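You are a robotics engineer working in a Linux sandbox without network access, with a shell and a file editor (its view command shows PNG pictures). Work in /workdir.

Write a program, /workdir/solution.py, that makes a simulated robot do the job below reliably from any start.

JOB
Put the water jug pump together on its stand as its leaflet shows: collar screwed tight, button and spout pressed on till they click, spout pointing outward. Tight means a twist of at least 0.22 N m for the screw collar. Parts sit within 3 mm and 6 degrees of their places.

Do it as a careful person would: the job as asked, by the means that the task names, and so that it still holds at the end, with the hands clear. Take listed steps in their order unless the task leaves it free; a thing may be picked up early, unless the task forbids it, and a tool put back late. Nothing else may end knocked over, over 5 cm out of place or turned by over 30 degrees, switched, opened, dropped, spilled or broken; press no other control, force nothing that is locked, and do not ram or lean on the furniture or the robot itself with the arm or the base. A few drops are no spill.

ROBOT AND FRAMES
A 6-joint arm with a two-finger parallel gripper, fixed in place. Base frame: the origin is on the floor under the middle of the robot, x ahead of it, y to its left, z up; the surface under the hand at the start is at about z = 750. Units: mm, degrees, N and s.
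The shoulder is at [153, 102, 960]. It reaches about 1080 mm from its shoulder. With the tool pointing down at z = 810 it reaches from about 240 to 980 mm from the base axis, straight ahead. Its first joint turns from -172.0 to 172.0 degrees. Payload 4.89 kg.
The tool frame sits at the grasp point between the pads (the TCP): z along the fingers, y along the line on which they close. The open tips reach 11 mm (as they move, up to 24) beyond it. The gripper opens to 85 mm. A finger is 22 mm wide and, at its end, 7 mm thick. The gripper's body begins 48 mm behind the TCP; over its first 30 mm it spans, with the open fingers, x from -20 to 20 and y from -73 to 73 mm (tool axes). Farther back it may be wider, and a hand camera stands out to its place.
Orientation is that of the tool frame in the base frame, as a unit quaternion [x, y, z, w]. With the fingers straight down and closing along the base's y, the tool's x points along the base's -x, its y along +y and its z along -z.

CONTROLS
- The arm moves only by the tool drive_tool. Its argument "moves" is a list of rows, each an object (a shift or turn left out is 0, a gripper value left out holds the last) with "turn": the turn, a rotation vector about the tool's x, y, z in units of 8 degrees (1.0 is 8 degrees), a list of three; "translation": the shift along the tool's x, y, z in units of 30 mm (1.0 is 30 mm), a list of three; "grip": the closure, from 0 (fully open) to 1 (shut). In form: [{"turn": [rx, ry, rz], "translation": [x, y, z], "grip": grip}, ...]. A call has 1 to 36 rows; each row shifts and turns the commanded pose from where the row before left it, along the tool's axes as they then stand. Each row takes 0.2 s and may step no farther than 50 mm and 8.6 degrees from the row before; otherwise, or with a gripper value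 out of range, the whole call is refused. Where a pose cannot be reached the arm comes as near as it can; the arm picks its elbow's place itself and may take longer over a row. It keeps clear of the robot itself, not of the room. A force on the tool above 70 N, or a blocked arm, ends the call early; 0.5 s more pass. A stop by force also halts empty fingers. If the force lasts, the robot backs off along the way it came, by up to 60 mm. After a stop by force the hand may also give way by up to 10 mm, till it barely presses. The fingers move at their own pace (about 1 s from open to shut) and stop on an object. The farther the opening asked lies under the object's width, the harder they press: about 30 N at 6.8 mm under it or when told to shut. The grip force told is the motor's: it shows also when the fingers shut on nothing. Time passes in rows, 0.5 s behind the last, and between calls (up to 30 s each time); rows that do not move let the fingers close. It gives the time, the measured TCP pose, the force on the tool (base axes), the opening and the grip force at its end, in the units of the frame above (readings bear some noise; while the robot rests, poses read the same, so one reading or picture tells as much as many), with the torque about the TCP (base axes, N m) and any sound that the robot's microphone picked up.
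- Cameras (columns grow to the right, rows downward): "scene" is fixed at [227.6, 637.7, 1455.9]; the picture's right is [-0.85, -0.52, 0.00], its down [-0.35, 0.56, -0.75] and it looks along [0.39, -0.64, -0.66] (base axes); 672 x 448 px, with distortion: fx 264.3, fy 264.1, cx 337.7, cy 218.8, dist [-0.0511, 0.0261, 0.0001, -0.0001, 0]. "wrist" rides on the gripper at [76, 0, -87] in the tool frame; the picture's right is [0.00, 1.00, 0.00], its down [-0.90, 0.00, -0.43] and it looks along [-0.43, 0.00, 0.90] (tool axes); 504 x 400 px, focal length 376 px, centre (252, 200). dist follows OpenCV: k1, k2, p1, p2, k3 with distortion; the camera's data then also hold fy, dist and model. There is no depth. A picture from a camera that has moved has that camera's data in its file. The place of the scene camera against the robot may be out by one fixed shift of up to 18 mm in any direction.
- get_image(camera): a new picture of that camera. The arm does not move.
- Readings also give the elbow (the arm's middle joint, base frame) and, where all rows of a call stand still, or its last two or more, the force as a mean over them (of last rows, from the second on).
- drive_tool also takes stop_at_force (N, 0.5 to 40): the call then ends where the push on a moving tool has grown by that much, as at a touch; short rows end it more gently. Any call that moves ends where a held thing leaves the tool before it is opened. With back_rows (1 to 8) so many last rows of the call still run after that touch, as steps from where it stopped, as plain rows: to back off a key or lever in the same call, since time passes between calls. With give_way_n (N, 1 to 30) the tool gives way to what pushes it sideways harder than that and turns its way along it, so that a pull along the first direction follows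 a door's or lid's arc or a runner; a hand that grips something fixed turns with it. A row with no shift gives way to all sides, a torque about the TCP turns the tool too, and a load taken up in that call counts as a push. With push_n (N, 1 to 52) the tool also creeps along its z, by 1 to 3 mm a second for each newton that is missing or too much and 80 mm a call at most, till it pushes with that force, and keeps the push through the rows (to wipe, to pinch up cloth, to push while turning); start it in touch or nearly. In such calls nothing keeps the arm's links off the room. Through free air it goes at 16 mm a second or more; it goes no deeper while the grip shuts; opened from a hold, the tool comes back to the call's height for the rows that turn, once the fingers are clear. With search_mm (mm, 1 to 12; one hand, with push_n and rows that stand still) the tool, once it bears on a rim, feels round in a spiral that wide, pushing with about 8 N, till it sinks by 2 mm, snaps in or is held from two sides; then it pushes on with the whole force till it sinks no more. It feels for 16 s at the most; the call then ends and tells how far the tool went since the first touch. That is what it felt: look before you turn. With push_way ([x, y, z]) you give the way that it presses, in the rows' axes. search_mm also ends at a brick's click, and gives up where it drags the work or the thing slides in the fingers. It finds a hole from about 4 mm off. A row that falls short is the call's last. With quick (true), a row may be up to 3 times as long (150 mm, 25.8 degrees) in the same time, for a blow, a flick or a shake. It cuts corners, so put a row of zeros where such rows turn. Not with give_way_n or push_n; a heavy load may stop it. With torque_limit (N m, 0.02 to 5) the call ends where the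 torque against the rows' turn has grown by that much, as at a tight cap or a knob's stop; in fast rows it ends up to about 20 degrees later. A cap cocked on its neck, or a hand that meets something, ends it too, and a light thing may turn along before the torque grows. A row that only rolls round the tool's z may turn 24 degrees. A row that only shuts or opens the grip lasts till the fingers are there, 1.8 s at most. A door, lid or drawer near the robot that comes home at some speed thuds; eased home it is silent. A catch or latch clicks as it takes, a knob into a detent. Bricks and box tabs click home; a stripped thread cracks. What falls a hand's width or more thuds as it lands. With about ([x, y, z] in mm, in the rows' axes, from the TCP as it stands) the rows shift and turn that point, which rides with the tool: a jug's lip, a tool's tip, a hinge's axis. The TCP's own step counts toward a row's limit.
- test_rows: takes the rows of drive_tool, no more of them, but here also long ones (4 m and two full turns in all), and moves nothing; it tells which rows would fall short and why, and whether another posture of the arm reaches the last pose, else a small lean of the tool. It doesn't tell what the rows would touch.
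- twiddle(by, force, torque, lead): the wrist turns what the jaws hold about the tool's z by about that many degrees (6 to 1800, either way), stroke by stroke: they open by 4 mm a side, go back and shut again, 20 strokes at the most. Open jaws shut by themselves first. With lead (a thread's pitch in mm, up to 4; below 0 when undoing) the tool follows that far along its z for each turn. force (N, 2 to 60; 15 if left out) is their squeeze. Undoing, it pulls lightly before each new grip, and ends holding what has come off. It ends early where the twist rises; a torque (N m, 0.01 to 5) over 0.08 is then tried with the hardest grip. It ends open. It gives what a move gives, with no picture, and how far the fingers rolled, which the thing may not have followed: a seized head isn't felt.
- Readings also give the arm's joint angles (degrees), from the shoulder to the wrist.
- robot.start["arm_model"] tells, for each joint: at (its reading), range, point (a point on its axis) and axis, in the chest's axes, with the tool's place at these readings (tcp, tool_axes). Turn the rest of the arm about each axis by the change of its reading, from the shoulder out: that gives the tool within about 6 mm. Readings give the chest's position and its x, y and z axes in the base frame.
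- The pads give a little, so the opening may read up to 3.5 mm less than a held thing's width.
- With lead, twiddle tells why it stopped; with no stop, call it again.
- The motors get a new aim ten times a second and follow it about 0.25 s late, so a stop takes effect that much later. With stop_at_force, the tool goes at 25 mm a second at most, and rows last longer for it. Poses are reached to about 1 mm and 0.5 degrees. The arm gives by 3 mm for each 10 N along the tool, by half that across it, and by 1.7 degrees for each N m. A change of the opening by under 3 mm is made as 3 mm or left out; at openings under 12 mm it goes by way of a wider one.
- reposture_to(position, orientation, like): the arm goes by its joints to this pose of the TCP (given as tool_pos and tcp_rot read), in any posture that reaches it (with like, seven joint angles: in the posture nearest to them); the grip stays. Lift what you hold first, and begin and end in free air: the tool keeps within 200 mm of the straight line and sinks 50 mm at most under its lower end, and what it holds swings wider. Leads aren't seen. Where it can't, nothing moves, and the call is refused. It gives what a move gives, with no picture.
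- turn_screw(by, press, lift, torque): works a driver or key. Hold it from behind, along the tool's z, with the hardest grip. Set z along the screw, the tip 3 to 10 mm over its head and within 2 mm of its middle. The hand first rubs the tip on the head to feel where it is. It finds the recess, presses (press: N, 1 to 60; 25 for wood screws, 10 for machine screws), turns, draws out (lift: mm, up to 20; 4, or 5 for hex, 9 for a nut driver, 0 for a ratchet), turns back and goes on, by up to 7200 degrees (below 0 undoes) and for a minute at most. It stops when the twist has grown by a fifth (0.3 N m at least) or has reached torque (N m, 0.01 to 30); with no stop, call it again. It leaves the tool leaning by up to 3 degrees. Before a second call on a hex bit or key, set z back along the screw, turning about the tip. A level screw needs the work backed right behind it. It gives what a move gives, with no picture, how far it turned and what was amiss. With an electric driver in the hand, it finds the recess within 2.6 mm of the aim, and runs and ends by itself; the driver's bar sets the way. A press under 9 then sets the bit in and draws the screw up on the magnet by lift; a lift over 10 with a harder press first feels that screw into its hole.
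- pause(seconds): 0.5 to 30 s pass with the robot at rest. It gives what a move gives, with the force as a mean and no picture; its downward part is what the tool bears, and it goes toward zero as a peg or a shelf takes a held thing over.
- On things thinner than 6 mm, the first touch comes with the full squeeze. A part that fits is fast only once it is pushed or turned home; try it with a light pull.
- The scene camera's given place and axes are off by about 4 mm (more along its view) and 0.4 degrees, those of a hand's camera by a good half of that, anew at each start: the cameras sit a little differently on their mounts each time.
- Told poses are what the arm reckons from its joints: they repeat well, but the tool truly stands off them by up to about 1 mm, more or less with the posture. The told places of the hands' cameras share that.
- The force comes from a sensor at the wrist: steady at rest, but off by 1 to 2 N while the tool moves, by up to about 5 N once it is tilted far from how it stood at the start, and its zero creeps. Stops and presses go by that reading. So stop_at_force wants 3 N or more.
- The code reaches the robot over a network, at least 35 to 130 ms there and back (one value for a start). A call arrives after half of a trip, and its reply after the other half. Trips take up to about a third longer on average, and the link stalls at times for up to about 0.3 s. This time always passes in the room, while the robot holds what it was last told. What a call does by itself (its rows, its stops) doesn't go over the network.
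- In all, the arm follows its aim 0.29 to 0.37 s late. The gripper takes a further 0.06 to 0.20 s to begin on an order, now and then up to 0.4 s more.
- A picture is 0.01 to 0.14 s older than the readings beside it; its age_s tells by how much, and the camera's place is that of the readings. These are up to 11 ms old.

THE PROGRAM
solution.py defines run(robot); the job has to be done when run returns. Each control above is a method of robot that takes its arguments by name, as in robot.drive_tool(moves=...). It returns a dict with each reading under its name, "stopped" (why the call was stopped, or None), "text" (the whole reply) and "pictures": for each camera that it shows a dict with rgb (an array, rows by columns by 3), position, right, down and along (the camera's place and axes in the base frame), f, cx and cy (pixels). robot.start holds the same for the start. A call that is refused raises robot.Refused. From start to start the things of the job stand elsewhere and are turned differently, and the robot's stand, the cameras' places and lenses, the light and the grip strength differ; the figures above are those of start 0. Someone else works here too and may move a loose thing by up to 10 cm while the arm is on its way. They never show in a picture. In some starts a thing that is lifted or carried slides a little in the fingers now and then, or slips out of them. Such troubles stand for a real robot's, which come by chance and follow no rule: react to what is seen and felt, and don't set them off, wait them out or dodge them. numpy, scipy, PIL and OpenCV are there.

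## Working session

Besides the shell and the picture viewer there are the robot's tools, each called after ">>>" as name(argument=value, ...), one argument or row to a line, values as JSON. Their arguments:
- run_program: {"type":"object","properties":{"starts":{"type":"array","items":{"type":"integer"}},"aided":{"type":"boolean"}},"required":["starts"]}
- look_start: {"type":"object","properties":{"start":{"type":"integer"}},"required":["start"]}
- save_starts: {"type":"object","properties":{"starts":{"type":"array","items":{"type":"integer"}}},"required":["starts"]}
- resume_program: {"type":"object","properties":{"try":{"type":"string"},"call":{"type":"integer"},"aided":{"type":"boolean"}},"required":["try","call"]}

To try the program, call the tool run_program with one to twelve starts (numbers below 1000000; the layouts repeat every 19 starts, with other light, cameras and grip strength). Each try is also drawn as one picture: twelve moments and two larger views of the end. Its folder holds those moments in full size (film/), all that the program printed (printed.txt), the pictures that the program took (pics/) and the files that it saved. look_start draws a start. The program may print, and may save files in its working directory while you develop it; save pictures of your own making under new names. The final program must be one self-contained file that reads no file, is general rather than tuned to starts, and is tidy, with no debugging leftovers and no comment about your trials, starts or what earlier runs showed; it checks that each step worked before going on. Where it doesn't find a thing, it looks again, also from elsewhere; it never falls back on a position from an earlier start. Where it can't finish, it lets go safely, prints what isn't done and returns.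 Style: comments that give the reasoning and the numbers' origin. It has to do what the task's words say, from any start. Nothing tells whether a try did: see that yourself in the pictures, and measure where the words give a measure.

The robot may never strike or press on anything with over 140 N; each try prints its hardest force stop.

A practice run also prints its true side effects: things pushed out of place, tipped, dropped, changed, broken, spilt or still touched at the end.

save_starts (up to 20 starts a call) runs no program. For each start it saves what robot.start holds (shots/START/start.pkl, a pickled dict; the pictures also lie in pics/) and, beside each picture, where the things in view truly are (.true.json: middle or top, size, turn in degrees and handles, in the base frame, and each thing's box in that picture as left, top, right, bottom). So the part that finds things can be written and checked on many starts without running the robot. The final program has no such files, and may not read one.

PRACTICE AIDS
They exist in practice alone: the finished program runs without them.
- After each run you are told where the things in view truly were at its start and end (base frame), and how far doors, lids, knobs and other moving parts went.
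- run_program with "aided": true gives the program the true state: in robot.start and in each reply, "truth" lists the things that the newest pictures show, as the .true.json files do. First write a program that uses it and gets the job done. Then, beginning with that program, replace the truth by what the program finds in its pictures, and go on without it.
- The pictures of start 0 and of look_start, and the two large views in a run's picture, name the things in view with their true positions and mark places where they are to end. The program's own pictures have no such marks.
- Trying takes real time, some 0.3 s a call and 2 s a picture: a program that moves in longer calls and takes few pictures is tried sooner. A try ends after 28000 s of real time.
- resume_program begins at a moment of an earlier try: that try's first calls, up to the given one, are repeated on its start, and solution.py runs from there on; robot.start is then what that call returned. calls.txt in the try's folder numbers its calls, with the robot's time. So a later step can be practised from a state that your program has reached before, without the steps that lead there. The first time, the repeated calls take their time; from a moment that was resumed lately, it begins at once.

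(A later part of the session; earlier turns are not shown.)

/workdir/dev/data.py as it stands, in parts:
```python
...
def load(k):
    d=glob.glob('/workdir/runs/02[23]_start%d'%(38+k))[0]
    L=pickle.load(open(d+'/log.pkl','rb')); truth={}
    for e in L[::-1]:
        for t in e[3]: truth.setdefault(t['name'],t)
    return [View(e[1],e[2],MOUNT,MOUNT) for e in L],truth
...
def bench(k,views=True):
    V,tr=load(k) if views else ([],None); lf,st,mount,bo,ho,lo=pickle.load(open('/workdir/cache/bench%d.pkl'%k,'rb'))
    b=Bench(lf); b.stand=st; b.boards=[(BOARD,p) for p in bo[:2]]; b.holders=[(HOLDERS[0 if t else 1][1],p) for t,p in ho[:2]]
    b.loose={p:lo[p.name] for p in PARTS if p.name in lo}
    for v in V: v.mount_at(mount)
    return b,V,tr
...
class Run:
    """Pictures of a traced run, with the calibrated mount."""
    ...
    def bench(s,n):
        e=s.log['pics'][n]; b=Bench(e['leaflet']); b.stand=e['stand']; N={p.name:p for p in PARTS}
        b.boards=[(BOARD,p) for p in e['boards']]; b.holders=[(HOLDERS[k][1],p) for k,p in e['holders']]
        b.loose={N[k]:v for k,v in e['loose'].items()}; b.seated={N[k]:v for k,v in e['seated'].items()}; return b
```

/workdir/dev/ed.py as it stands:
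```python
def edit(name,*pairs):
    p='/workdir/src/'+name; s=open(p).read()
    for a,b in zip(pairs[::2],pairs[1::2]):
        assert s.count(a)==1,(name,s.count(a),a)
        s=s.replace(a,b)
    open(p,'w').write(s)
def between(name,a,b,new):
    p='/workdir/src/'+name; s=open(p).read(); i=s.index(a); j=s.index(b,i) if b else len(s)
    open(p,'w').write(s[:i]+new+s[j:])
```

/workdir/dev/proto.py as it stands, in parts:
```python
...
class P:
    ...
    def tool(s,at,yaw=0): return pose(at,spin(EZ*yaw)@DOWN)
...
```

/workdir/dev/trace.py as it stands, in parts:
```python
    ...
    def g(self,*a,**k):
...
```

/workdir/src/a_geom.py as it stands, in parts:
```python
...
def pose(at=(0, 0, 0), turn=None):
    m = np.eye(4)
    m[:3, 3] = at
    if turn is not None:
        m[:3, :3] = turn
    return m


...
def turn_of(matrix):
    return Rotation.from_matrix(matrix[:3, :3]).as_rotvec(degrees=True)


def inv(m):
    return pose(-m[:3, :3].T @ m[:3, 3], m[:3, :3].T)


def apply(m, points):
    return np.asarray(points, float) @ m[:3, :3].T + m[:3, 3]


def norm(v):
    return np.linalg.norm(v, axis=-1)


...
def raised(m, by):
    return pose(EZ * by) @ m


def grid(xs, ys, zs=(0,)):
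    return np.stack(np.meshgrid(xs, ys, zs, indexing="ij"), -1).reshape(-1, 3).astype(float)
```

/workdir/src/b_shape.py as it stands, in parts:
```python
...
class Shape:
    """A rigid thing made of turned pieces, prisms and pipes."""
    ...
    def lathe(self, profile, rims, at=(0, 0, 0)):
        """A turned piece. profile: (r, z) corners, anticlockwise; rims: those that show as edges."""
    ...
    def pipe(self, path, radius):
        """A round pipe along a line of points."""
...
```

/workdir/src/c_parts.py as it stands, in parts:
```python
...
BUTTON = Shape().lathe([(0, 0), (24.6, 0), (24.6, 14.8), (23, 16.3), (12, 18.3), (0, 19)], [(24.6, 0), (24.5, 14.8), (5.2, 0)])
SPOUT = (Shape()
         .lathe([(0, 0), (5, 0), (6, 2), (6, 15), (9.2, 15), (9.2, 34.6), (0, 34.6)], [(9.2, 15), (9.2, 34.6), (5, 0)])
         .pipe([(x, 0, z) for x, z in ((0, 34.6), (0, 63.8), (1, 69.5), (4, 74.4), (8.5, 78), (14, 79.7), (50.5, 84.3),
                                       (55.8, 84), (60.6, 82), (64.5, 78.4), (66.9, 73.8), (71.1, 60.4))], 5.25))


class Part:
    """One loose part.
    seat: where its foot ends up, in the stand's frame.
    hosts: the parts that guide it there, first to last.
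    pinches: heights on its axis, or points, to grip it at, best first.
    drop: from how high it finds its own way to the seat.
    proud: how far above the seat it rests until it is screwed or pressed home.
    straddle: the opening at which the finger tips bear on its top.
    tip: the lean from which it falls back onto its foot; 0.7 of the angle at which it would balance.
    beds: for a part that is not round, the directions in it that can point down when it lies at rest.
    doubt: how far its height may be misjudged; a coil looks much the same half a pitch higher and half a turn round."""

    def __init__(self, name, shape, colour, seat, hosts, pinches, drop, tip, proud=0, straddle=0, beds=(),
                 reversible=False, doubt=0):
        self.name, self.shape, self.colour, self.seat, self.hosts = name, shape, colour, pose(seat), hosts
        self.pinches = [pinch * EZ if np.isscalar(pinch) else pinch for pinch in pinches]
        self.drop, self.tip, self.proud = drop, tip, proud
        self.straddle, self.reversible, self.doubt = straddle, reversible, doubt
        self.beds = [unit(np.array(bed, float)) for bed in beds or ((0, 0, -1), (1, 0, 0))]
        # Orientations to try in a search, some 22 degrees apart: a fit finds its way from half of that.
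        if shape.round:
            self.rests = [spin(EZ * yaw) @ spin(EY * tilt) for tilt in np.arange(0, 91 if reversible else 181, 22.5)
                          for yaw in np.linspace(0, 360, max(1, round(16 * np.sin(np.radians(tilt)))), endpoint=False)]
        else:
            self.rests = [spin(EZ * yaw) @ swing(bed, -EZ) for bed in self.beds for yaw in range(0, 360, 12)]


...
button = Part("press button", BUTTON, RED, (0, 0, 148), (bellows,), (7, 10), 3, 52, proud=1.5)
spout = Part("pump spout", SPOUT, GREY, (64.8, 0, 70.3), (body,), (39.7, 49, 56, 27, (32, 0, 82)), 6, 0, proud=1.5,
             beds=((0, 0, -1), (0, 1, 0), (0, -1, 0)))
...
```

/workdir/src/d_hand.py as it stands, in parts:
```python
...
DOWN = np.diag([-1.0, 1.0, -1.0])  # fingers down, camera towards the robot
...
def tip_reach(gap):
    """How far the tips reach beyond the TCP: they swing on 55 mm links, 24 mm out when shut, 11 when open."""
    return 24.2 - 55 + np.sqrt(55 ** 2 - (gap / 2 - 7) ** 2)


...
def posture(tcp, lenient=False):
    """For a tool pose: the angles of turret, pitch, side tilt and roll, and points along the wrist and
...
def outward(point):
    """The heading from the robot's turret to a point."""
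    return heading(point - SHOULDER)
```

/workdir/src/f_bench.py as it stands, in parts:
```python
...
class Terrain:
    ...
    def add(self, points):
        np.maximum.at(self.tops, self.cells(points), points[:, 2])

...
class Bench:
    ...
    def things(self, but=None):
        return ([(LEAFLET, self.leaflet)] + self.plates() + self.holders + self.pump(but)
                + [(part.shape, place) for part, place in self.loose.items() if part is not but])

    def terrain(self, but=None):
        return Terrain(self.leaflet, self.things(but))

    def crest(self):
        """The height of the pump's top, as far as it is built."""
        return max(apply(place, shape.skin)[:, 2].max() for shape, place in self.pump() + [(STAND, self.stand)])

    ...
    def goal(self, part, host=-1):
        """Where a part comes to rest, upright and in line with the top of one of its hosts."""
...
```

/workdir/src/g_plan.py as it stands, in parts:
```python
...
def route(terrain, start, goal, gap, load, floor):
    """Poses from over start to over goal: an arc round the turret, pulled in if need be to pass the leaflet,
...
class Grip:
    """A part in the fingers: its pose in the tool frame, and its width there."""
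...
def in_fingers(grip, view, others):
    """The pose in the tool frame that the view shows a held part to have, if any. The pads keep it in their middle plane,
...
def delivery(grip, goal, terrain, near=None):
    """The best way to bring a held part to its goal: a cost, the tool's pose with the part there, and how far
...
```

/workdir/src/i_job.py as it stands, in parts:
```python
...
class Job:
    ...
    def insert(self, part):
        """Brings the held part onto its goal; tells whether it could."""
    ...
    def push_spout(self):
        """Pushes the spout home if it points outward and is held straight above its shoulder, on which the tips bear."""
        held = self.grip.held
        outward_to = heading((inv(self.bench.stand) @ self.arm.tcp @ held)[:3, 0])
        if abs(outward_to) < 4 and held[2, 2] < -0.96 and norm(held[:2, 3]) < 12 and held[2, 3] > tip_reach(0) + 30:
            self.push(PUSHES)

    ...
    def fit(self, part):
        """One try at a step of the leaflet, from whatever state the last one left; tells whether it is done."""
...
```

```bash
cd /workdir && cat > /tmp/e.py <<'E'
exec(open('/workdir/dev/data.py').read())
import glob
for k in range(19):
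    st=pickle.load(open('/workdir/shots/%d/start.pkl'%k,'rb')); T=pose(st['tool_pos'],Rotation.from_quat(st['tcp_rot']).as_matrix())
    print(k,T[:3,3],posture(T,True)[0],posture(T) is not None,round(outward(T[:3,3])),st.get('joint angles'))
T=pose((333,282.7,1041.6),DOWN); print(posture(T,True)[0],posture(T) is not None)
E
OMP_NUM_THREADS=1 python3 /tmp/e.py; grep -h "explore  stand" runs/032_start72/trace.txt; tail -32 runs/032_start72/trace.txt | head -0; awk '$1>=429' runs/032_start72/trace.txt | grep -v "drive 4 False" | cut -c1-140 | head -22
```

```text
0 [ 555.8 -271.  1080.5] [-42.33   0.08  -0.08 -42.22] True -29 [-42.4, 8.3, 0.0, 90.2, 98.5, 90.1, -42.3]
1 [ 530.1  182.4 1028. ] [5.81 0.   0.   5.81] True 21 [5.8, 1.5, 0.0, 105.5, 107.0, 90.0, 5.8]
2 [ 560.3  -16.4 1057.1] [-17.39   0.     0.   -17.39] True -2 [-17.4, 0.0, 0.0, 102.7, 102.7, 90.0, -17.4]
3 [ 420.7  242.5 1004.3] [16.02 -0.14 -0.08 16.13] True 34 [16.0, -7.3, 0.0, 117.4, 110.0, 90.0, 16.1]
4 [ 563.8  159.8 1049.6] [ 2.92 -0.11  0.01  2.92] True 18 [2.9, 4.1, 0.0, 99.4, 103.5, 90.0, 2.9]
5 [ 373.3 -344.5 1051.9] [-64.4    0.1   -0.05 -64.4 ] True -48 [-64.5, -4.9, 0.0, 108.1, 103.3, 90.0, -64.5]
6 [ 472.7  -83.7 1057.4] [-29.95   0.06  -0.1  -30.17] True -11 [-30.0, -11.6, 0.0, 112.9, 101.4, 90.1, -30.1]
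7 [ 559.9   19.2 1071.6] [-13.38  -0.03   0.11 -13.38] True 2 [-13.4, -0.5, 0.0, 101.0, 100.5, 89.9, -13.4]
8 [ 560.4   -7.7 1102.6] [-16.42   0.11   0.03 -16.42] True -1 [-16.4, -1.1, 0.0, 97.0, 96.0, 90.0, -16.4]
9 [ 416.2 -128.2 1094.7] [-40.51   0.     0.   -40.62] True -20 [-40.5, -18.8, 0.0, 112.6, 93.7, 90.0, -40.6]
10 [  62.7  562.1 1061.2] [75.94  0.    0.   75.94] True 90 [75.9, 8.3, 0.0, 93.1, 101.4, 90.0, 76.0]
11 [ 597.9   -4.4 1100.9] [-14.9    0.11   0.03 -15.01] True 0 [-15.0, 4.1, 0.0, 91.9, 96.1, 90.0, -15.0]
12 [ 564.7  -48.9 1067.9] [-20.85   0.     0.   -20.85] True -6 [-20.9, 0.6, 0.0, 100.5, 101.1, 90.0, -20.9]
13 [ 495.9  219.1 1103.8] [10.76  0.    0.   10.76] True 27 [10.8, -2.8, 0.0, 98.5, 95.7, 90.0, 10.8]
14 [ 335.5  322.1 1054.9] [31.08  0.1  -0.06 31.08] False 49 [31.1, -11.1, 0.0, 112.9, 101.9, 90.1, 31.1]
15 [ 516.   337.  1029.6] [22.81  0.    0.   22.69] True 36 [22.7, 10.0, 0.0, 95.8, 105.8, 89.9, 22.7]
16 [ 543.   138.2 1077.7] [0.51 0.   0.   0.39] True 16 [0.5, -0.3, 0.0, 99.9, 99.6, 90.0, 0.4]
17 [ 552.3 -295.9 1069.3] [-44.49   0.     0.   -44.49] True -31 [-44.5, 9.8, 0.0, 90.0, 99.9, 90.0, -44.5]
18 [ 513.7  276.6 1093.7] [16.79  0.11 -0.03 16.79] True 31 [16.8, 3.4, 0.0, 93.7, 97.2, 90.0, 16.8]
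[26.08  0.    0.   26.08] False
  35  16   35 explore  stand [704.3 136.6 750.1] t0.0 y-97 mount [-1.1 -1.3  2.4] boards 2 missing []
 429 102   68   in_fingers [-0.2  0.   0.2] [-0.  -0.1  0. ] 0.88 ERR [-1.7 -0.6  0.7] tilt 0/1
 455 102   68   insert screw collar False at [  1.5   1.7 100.1] t0.1 y97
 455 102   68   > set_down 
 461 102   68   set_down  
 461 102   68 fit screw collar False
 461 102   68 > fit screw collar
 470 104   69   find screw collar 0.00 
 475 106   70   find screw collar 0.00 
 497 116   71   survey 1 10
 504 118   72   locate screw collar [524.  150.7 749.2] t2.4 y-0 ERR [ 0.4 -0.1 -0.8] tilt 2/0
 509 119   73   ! take screw collar Trouble('the screw collar is no longer where it was')
 509 119   73 ! fit screw collar Trouble('the screw collar is no longer where it was')
 509 119   73 > fit screw collar
 518 121   73   find screw collar 0.00 
 523 123   74   find screw collar 0.00 
 545 133   75   survey 1 10
 552 135   76   find screw collar 0.00 
 557 137   77   find screw collar 0.00 
 578 147   78   survey 3 10
 578 147   79   find screw collar 0.00 
 599 157   80   survey 4 10
 599 157   81   ! locate screw collar Trouble('the screw collar is not in sight')
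```

```bash
cd /workdir && python3 - <<'E'
import sys; sys.path.insert(0,'/workdir/dev')
from ed import *
between('c_parts.py','SPOUT = (Shape()','class Part:','''SPOUT = (Shape()
         .lathe([(0, 0), (3.3, 0), (4.8, 2.3), (4.8, 12), (9, 12), (9, 32.1), (0, 32.1)], [(9, 12), (9, 32.1), (3.3, 0)])
         .pipe([(x, 0, z) for x, z in ((0, 32.1), (0, 60.4), (1, 66.1), (4, 71), (8.5, 74.6), (14, 76.3), (50, 81),
                                       (55.3, 80.7), (60.1, 78.7), (64, 75.1), (66.4, 70.5), (70.7, 57.4))], 5.1))


''')
edit('c_parts.py','(64.8, 0, 70.3), (body,), (39.7, 49, 56, 27, (32, 0, 82))','(64.8, 0, 72.5), (body,), (37.2, 46, 53, 24, (32, 0, 78.6))')
edit('i_job.py','tip_reach(0) + 30:','tip_reach(0) + 27:')
E
cat > /tmp/d.py <<'E'
exec(open('/workdir/dev/data.py').read())
import re
# in-hand spout pictures of all runs: does the fit stay put?
for run in sorted(os.path.basename(d) for d in glob.glob('/workdir/runs/03[02]_*')):
    R=Run(run) if os.path.exists('/workdir/runs/%s/log.pkl'%run) else None
    ns=[n for n,e in R.log['pics'].items() if e['held'] and e['held'][0]=='pump spout'][:3]
    if not ns: continue
    h=R.log['pics'][ns[0]]['held'][1]@pose((0,0,3)); out=[]
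    for n in ns:
        v=R(n); g=Grip(spout,h,10.4); r=in_fingers(g,v,R.bench(n).things())
        t=R.log['pics'][n]['truth']['pump spout']
        out.append('None' if r is None else '%s %.1f sh%.2f e%s'%(np.round((r-h)[:3,3],1),turn_of(r@inv(h))[1],fit(SPOUT,[v],v.tool@r,(.01,)*6,reaches=(2,)).share,np.round(apply(v.tool@r,SPOUT.middle)-t['centre'],1)))
    print(run,' | '.join(out))
R=Run('032_start72'); b=R.bench(74); v=R(74); g=Grip(collar,*R.log['pics'][74]['held'][1:])
T=b.terrain(); d=delivery(g,b.goal(collar),T); disc=grid(*[np.arange(-110,111,2)]*2); T.add(disc[norm(disc)<=110]+[*b.stand[:2,3],b.crest()-8])
for p in route(T,v.tool,raised(d[1],77),58,g.points,780): print(p[:3,3].round(),end=' ')
E
OMP_NUM_THREADS=1 python3 /tmp/d.py
```

```text
030_start57 [-0.   0.  -1.7] -0.0 sh0.72 e[ 0.4 -0.3  0.1] | [ 0.   0.1 -1.2] -0.0 sh0.71 e[ 0.1 -0.4 -0.3]
030_start59 [-0.   0.  -2.1] -0.0 sh0.78 e[0.4 1.1 1.5] | [-0.   0.  -1.8] -0.0 sh0.91 e[-0.3  1.   1.1]
030_start61 [ 0.  -0.1 -0.9] 0.0 sh0.81 e[-0.4 -0.4  0.2] | [ 0.  -0.1 -0.5] 0.0 sh0.81 e[-0.9 -0.1  0.1]
030_start62 [-0.   0.2 -1.7] -0.0 sh0.72 e[ 1.  -0.2  0.2] | [-0.   0.1 -1.3] -0.0 sh0.83 e[ 0.7 -0.5 -0.2]
032_start63 [ 0. -0. -1.] 0.0 sh0.72 e[0.1 0.1 0.6] | [ 0.  -0.  -1.2] 0.0 sh0.80 e[0.2 0.8 0.2] | [ 0.  -0.  -1.4] 0.0 sh0.81 e[-0.3  0.7  1. ]
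032_start64 [-0.   0.1 -1. ] -0.0 sh0.72 e[ 0.3 -0.8  0. ] | [ 0.   0.2 -1.6] 0.0 sh0.78 e[-0.2 -0.3 -0.5] | [ 0.   0.2 -1.7] 0.0 sh0.70 e[0.8 0.1 0.3]Traceback (most recent call last):
  File "/tmp/d.py", line 5, in <module>
    R=Run(run) if os.path.exists('/workdir/runs/%s/log.pkl'%run) else None
      ~~~^^^^^
  File "<string>", line 26, in __init__
KeyError: 'told'
```

```bash
cd /workdir && wc -l src/*.py && cat src/g_plan.py
```

```text
   81 src/a_geom.py
  151 src/b_shape.py
  106 src/c_parts.py
   67 src/d_hand.py
  273 src/e_vision.py
  197 src/f_bench.py
  240 src/g_plan.py
   67 src/h_arm.py
  522 src/i_job.py
 1704 total


# ---------------------------------------------------------------------------
# Planning: how to hold a part, and how to get about without touching anything.
# ---------------------------------------------------------------------------
RELEASE = 8       # the fingers let go by opening this much
STAND_OFF = 60    # a grasp is approached, and left, from this far back along the fingers
JOINT = 45 * unit(grid((-1, 0, 1), (-1, 0, 1), (-1, 0)))  # the lower half of a wrist joint's housing


@lru_cache(maxsize=None)
def hand_points(gap):
    """Points all over the fingers, and all over the rest of the hand."""
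    groups = [], []
    for low, high, room in zip(*hand_boxes(gap)):
        points = grid(*[np.linspace(a, b, int((b - a) / (2 + 2 * room)) + 2) for a, b in zip(low, high)])
        groups[int(room > 1)].append(points[((points == low) | (points == high)).any(1)])
    return [np.concatenate(group) for group in groups]


def hand_lack(terrain, tcp, gap, side=2):
    """How far the hand has to go up to be clear; its bulky parts are known less well and get more room."""
    fingers, rest = hand_points(round(gap))
    return max(terrain.lack(apply(tcp, fingers), side) + 0.5, terrain.lack(apply(tcp, rest), max(side, 8)) + 6)


def strain(terrain, tcp):
    """A cost for the arm's posture: infinite where it does not get there or would touch something."""
    stance = posture(tcp)
    if stance is None or terrain.lack((stance[1][:, None] + JOINT).reshape(-1, 3), 20) > -10:
        return np.inf
    return abs(stance[0][3]) / 120 + angle_between(tcp[:3, 2], -EZ) / 12


def route(terrain, start, goal, gap, load, floor):
    """Poses from over start to over goal: an arc round the turret, pulled in if need be to pass the leaflet,
    that rises and falls once and keeps hand and load (points in the tool frame) 20 mm off all things."""
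    ends = np.array([start[:3, 3], goal[:3, 3]]) - SHOULDER
    radii, angles = norm(ends[:, :2]), [posture(tcp, lenient=True)[0] for tcp in (start, goal)]
    count = int(max(norm(ends[1] - ends[0]) / 25, np.abs(angles[1] - angles[0]).max() / 8)) + 2
    found = []
    for side, pull in [(side, pull) for side in (20, 8) for pull in (0, 80, 160, 240, 320)]:
        if found and (side < 20 or pull > min(found, key=lambda pair: pair[0])[0] * 3):
            break
        path, heights = [], []
        for share in np.linspace(0, 1, count):
            radius = max(np.interp(share, (0, 1), radii) - pull * np.sin(np.pi * share), min(450, *radii))
            about = spin(EZ * (heading(ends[0]) + share * wrap(heading(ends[1]) - heading(ends[0]))))
            tcp = pose(SHOULDER + about @ [radius, 0, np.interp(share, (0, 1), ends[:, 2])],
                       attitude(*(angles[0] + share * (angles[1] - angles[0]))))
            points = apply(tcp, np.r_[load, hand_points(round(gap))[0][::7]])
            lack = max(hand_lack(terrain, tcp, gap, side), terrain.lack(points, side)) + side
            path.append(tcp)
            heights.append(tcp[2, 3] + max(0, lack, floor - points[:, 2].min()))
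        heights = np.maximum(heights, np.maximum(np.r_[heights[1:], 0], np.r_[0, heights[:-1]]))
        heights = np.minimum(np.maximum.accumulate(heights), np.maximum.accumulate(heights[::-1])[::-1])
        if heights.max() < TABLE + 600:
            path = [raised(tcp, z - tcp[2, 3]) for tcp, z in zip(path, heights)]
            if all(strain(terrain, tcp) < np.inf for tcp in path[1:]):
                found.append((heights.max() - max(start[2, 3], goal[2, 3]) + pull / 3, path))
    if not found:
        raise Trouble("no free way")
    return min(found, key=lambda pair: pair[0])[1]


class Grip:
    """A part in the fingers: its pose in the tool frame, and its width there."""

    def __init__(self, part, held, width, cost=0.0):
        self.part, self.held, self.width, self.cost = part, held, width, cost
        self.sag = 0  # how much farther out it may hang

    @property
    def points(self):
        points = apply(self.held, self.part.shape.skin[::3])
        return np.r_[points, points + self.sag * EZ] if self.sag else points

    def clashes(self, gap):
        """Whether the hand, opened so far, meets the part on its way in."""
        low, high, room = hand_boxes(gap)
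        low[:, 2] = -np.inf
        points = self.points[:, None]
        return bool(((points > low - room[:, None]) & (points < high + room[:, None])).all(2).any())


def in_fingers(grip, view, others):
    """The pose in the tool frame that the view shows a held part to have, if any. The pads keep it in their middle plane,
    but it may have slid along them or swung between them. The view tells the distance of the coil, and of the little
    that shows of the spout, to 2 mm only, so these are taken to slide straight unless they are plainly elsewhere."""
    shape, pinch = grip.part.shape, pose(EZ * (tip_reach(grip.width) - 6))
    vague = grip.part in (spring, spout)

    def fitted(start, across, swung):
        def nudged(x):
            return pinch @ pose(x[:3], spin(x[3:6])) @ inv(pinch) @ start @ upright((0, 0, 0), x[6])
        x, share, count = adjust(shape, [view], lambda x, _: inv(view.camera) @ view.tool @ nudged(x),
                                 (across, 0.2, 2, 0.5, swung, 0.5, 4), reaches=(6, 4, 2, 2), others=others)
        return Match(nudged(x), share, count)

    slides = grid(np.arange(-14, 15, 1.5), (0,), np.arange(-12, 28, 1.5)) @ view.tool[:3, :3].T
    swings = [pinch @ pose(turn=spin(EY * angle)) @ inv(pinch) for angle in range(-48, 49, 6)]
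    finds = sorted((scan(shape, [view], view.tool @ swung @ grip.held, slides, 2) for swung in swings),
                   key=lambda find: -find[0])
    same = fitted(grip.held, *((0.03, 0.1) if vague else (2, 4)))
    other = best(fitted(inv(view.tool) @ place, 2, 4) for _, place in finds[:4])
    if other.share > SURE and other.count > 40 and other.merit > (1.4 if vague else 1.15) * same.merit:
        return other.place
    return same.place if same.share > 0.28 else None


@lru_cache(maxsize=None)
def grips(part):
    """All ways to pinch a part across its axis, the fingers slanting to that axis by up to 135 degrees.
    The pinch lies 4 mm inside the pads' ends; with a slant, as far inside one of their corners."""
    slants = [(sign * slant, corner) for slant in (10, 20, 30, 45, 60, 120, 135) for sign in (1, -1) for corner in (7, -7)]
    found = []
    for (rank, point), (slant, corner), yaw in product(enumerate(part.pinches), slants + [(0, 0), (90, 0), (-90, 0)],
                                                       (0,) if part.shape.round else range(0, 360, 15)):
        inside = np.array([corner * np.clip(1.5 * np.sin(np.radians(2 * slant)), -1, 1), 0, -4])
        tips = pose(point, spin(EZ * yaw) @ spin(EY * slant) @ DOWN) @ pose(-inside)
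        skin = apply(inv(tips), part.shape.skin)
        under = skin[(np.abs(skin[:, 0]) < 11) & (np.abs(skin[:, 2] + 19) < 19), 1]
        pinched = skin[norm((skin - inside)[:, ::2]) < 5, 1]
        if len(pinched) and np.abs(under).max() < np.ptp(pinched) / 2 + 1:
            width = 2 * np.abs(under).max()
            grip = Grip(part, pose(EZ * tip_reach(width)) @ inv(tips), width, rank + abs(slant) / 15)
            if not grip.clashes(width + 3) and not grip.clashes(width + 14):
                found.append(grip)
    return found


def delivery(grip, goal, terrain, near=None):
    """The best way to bring a held part to its goal: a cost, the tool's pose with the part there, and how far
    above that it has to be let go so that the fingers can open. None if there is no way.
    The spout may go in pointing sideways if it must, to be turned afterwards."""
    part, found = grip.part, []
    for yaw in range(0, 360, 15) if part.shape.round else range(-90, 91, 30) if part is spout else (0,):
        if near is None or not part.shape.round:
            tcp = goal @ upright((0, 0, 0), yaw) @ inv(grip.held)
        else:  # counted from the part's present turn, so that it need not turn at all
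            now = near @ grip.held
            tcp = pose(goal[:3, 3], spin(EZ * yaw) @ swing(now[:3, 2], EZ) @ now[:3, :3]) @ inv(grip.held)
        if tcp[2, 2] < -0.45 and posture(tcp):
            lift = max(0, *(hand_lack(terrain, tcp, grip.width + more) for more in (0, RELEASE)))
            if lift <= part.drop:
                cost = lift / 4 + 8 * (part is spout and yaw != 0)
                cost += max(strain(terrain, raised(tcp, up)) for up in (0, 120))
                if near is not None and norm((tcp - near)[:2, 3]) < 40:
                    cost += norm(turn_of(inv(near) @ tcp)) / 5
                found.append((cost, tcp, lift))
    return min((way for way in found if way[0] < np.inf), key=lambda way: way[0], default=None)


def rest_for(grip):
    """How to set down a part that can't be delivered as it is held: a cost, the tool's orientation, and the direction
    in the tool frame that then settles downward. Upright if it can stand and the hand, leaning by 50 degrees at most,
    gets it near enough to that; else lying; else as it hangs."""
    part, found = grip.part, [(40, DOWN, EZ)]
    for rank, bed in enumerate(part.beds[:3]):
        down = grip.held[:3, :3] @ bed
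        if rank and part.shape.round:  # it lies as well on any side, so take the one that faces away from the hand
            axis = grip.held[:3, 2]
            down = unit(EZ - axis[2] * axis + 1e-3 * grip.held[:3, 0])
        lean = angle_between(down, EZ)
        spare = (part.tip if rank == 0 else 12) if part.tip or rank else -90
        if lean - spare <= 50:
            eased = spin(unit(np.cross(down, EZ)) * max(0, lean - 45)) @ down
            found.append((14 + 12 * bool(rank) + lean / 30, DOWN @ swing(eased, EZ), down))
    return min(found, key=lambda way: way[0])


def grasp(part, place, goal, terrain, near=None):
    """The best way to take a part from its place: a cost, the grip, the tool's pose and how far to open.
    One from which it can go straight to its goal is preferred to one that needs a second grasp."""
    places = [place] + [flipped(part, place)] * (part.reversible and tilt_of(place) > 60)
    if part.shape.round:  # turned about its axis, starting from where the fingers close level
        middle = apply(place, part.shape.middle)
        levels = [spin(EZ * heading(place[:3, 2])) @ spin(EY * tilt_of(place)) if tilt_of(place) > 5
                  else spin(EZ * outward(middle)) for place in places]
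        places = [pose(middle, level @ spin(EZ * yaw)) @ pose(-part.shape.middle)
                  for level in levels for yaw in range(0, 360, 15)]
    options = []
    for grip in grips(part):
        for tcp in (place @ inv(grip.held) for place in places):
            if tcp[2, 2] < -0.55 and abs(tcp[2, 1]) < 0.45:
                turn = 0 if near is None else norm(turn_of(inv(near) @ tcp)) / 20
                options.append((grip.cost + 6 * abs(tcp[2, 1]) + turn, grip, tcp))
    onward, choice = {}, (np.inf, None, None, None)
    for cost, grip, tcp in sorted(options, key=lambda option: option[0]):
        if cost + onward.get(grip, 0) >= choice[0] or not posture(tcp) or hand_lack(terrain, tcp, grip.width) > 0:
            continue
        # Wide open and with 6 mm to spare all round is best; less is accepted at a cost.
        for rank, (more, side) in enumerate(((20, 6), (14, 4), (10, 2))):
            opening = min(grip.width + more, FULL_GAP)
            if hand_lack(terrain, tcp, opening, side) <= 0:
                cost += 1.5 * rank + max(strain(terrain, raised(tcp @ pose(-EZ * back), up))
                                         for back, up in ((0, 0), (0, 70), (STAND_OFF, 70)))
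                if cost < choice[0] and grip not in onward:
                    onward[grip] = (delivery(grip, goal, terrain) or rest_for(grip))[0]
                if cost + onward.get(grip, 0) < choice[0]:
                    choice = cost + onward[grip], grip, tcp, opening
                break
    return choice


def parking(grip, bench, near):
    """The tool's pose for setting a held part down on a free patch of the table, turned so as to suit the next grasp."""
    part, terrain = grip.part, bench.terrain()
    _, turn, down = rest_for(grip)
    spots = apply(bench.leaflet, grid(range(-420, 421, 20), range(-440, -139, 20)))
    # Free for 100 mm all round is best; and it should be near, and at a middling reach.
    cost = sum(100.0 * (terrain.height(spots, side) > TABLE + 0.1) for side in (40, 40, 40, 40, 70, 100))
    cost += 0.2 * norm((spots - near[:3, 3])[:, :2]) + np.maximum(np.abs(norm((spots - SHOULDER)[:, :2]) - 580) - 120, 0)
    for spot in spots[np.argsort(cost)[:40]]:
        ways = []
        for yaw in range(0, 360, 30):
            tcp = pose((0, 0, 0), spin(EZ * yaw) @ turn)
            tcp[:3, 3] = spot - apply(tcp @ grip.held, part.shape.middle)
            fall = hand_lack(terrain, tcp, grip.width + RELEASE) - terrain.lack(apply(tcp, grip.points))
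            if fall < 15:
                tcp = raised(tcp, terrain.lack(apply(tcp, grip.points)) + max(fall, 0))
                cost = max(fall, 0) + max(strain(terrain, raised(tcp, up)) for up in (0, 100))
                if cost < np.inf:
                    place = pose(spot, swing(tcp[:3, :3] @ down, -EZ) @ (tcp @ grip.held)[:3, :3]) @ pose(-part.shape.middle)
                    place = raised(place, terrain.lack(apply(place, part.shape.skin)))
                    ways.append((cost + min(grasp(part, place, bench.goal(part), terrain)[0], 100), tcp))
        if ways:
            return min(ways, key=lambda way: way[0])[1]
    raise Trouble(f"no place to set the {part.name} down")


def sight(terrain, mount, point, distance, turn):
    """A tool pose from which the camera sees a point, a little above the picture's middle and so over the fingers."""
    for more, aside, lean in [(more, aside, lean) for more in (0, 50, 100) for aside in (0, -25, 25)
                              for lean in (0, 10, -10, 20, -20, 30, 40)]:
        turned = pose(point, spin(EZ * outward(point)) @ spin(-EY * lean) @ spin(EZ * (turn + aside)) @ DOWN)
        tcp = turned @ pose(-apply(mount, (distance + more) * unit(np.array([0, -0.1, 1]))))
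        if hand_lack(terrain, tcp, FULL_GAP, 20) < -20 and max(strain(terrain, raised(tcp, up)) for up in (0, 40)) < np.inf:
            return tcp
    raise Trouble("no place to look from")
```

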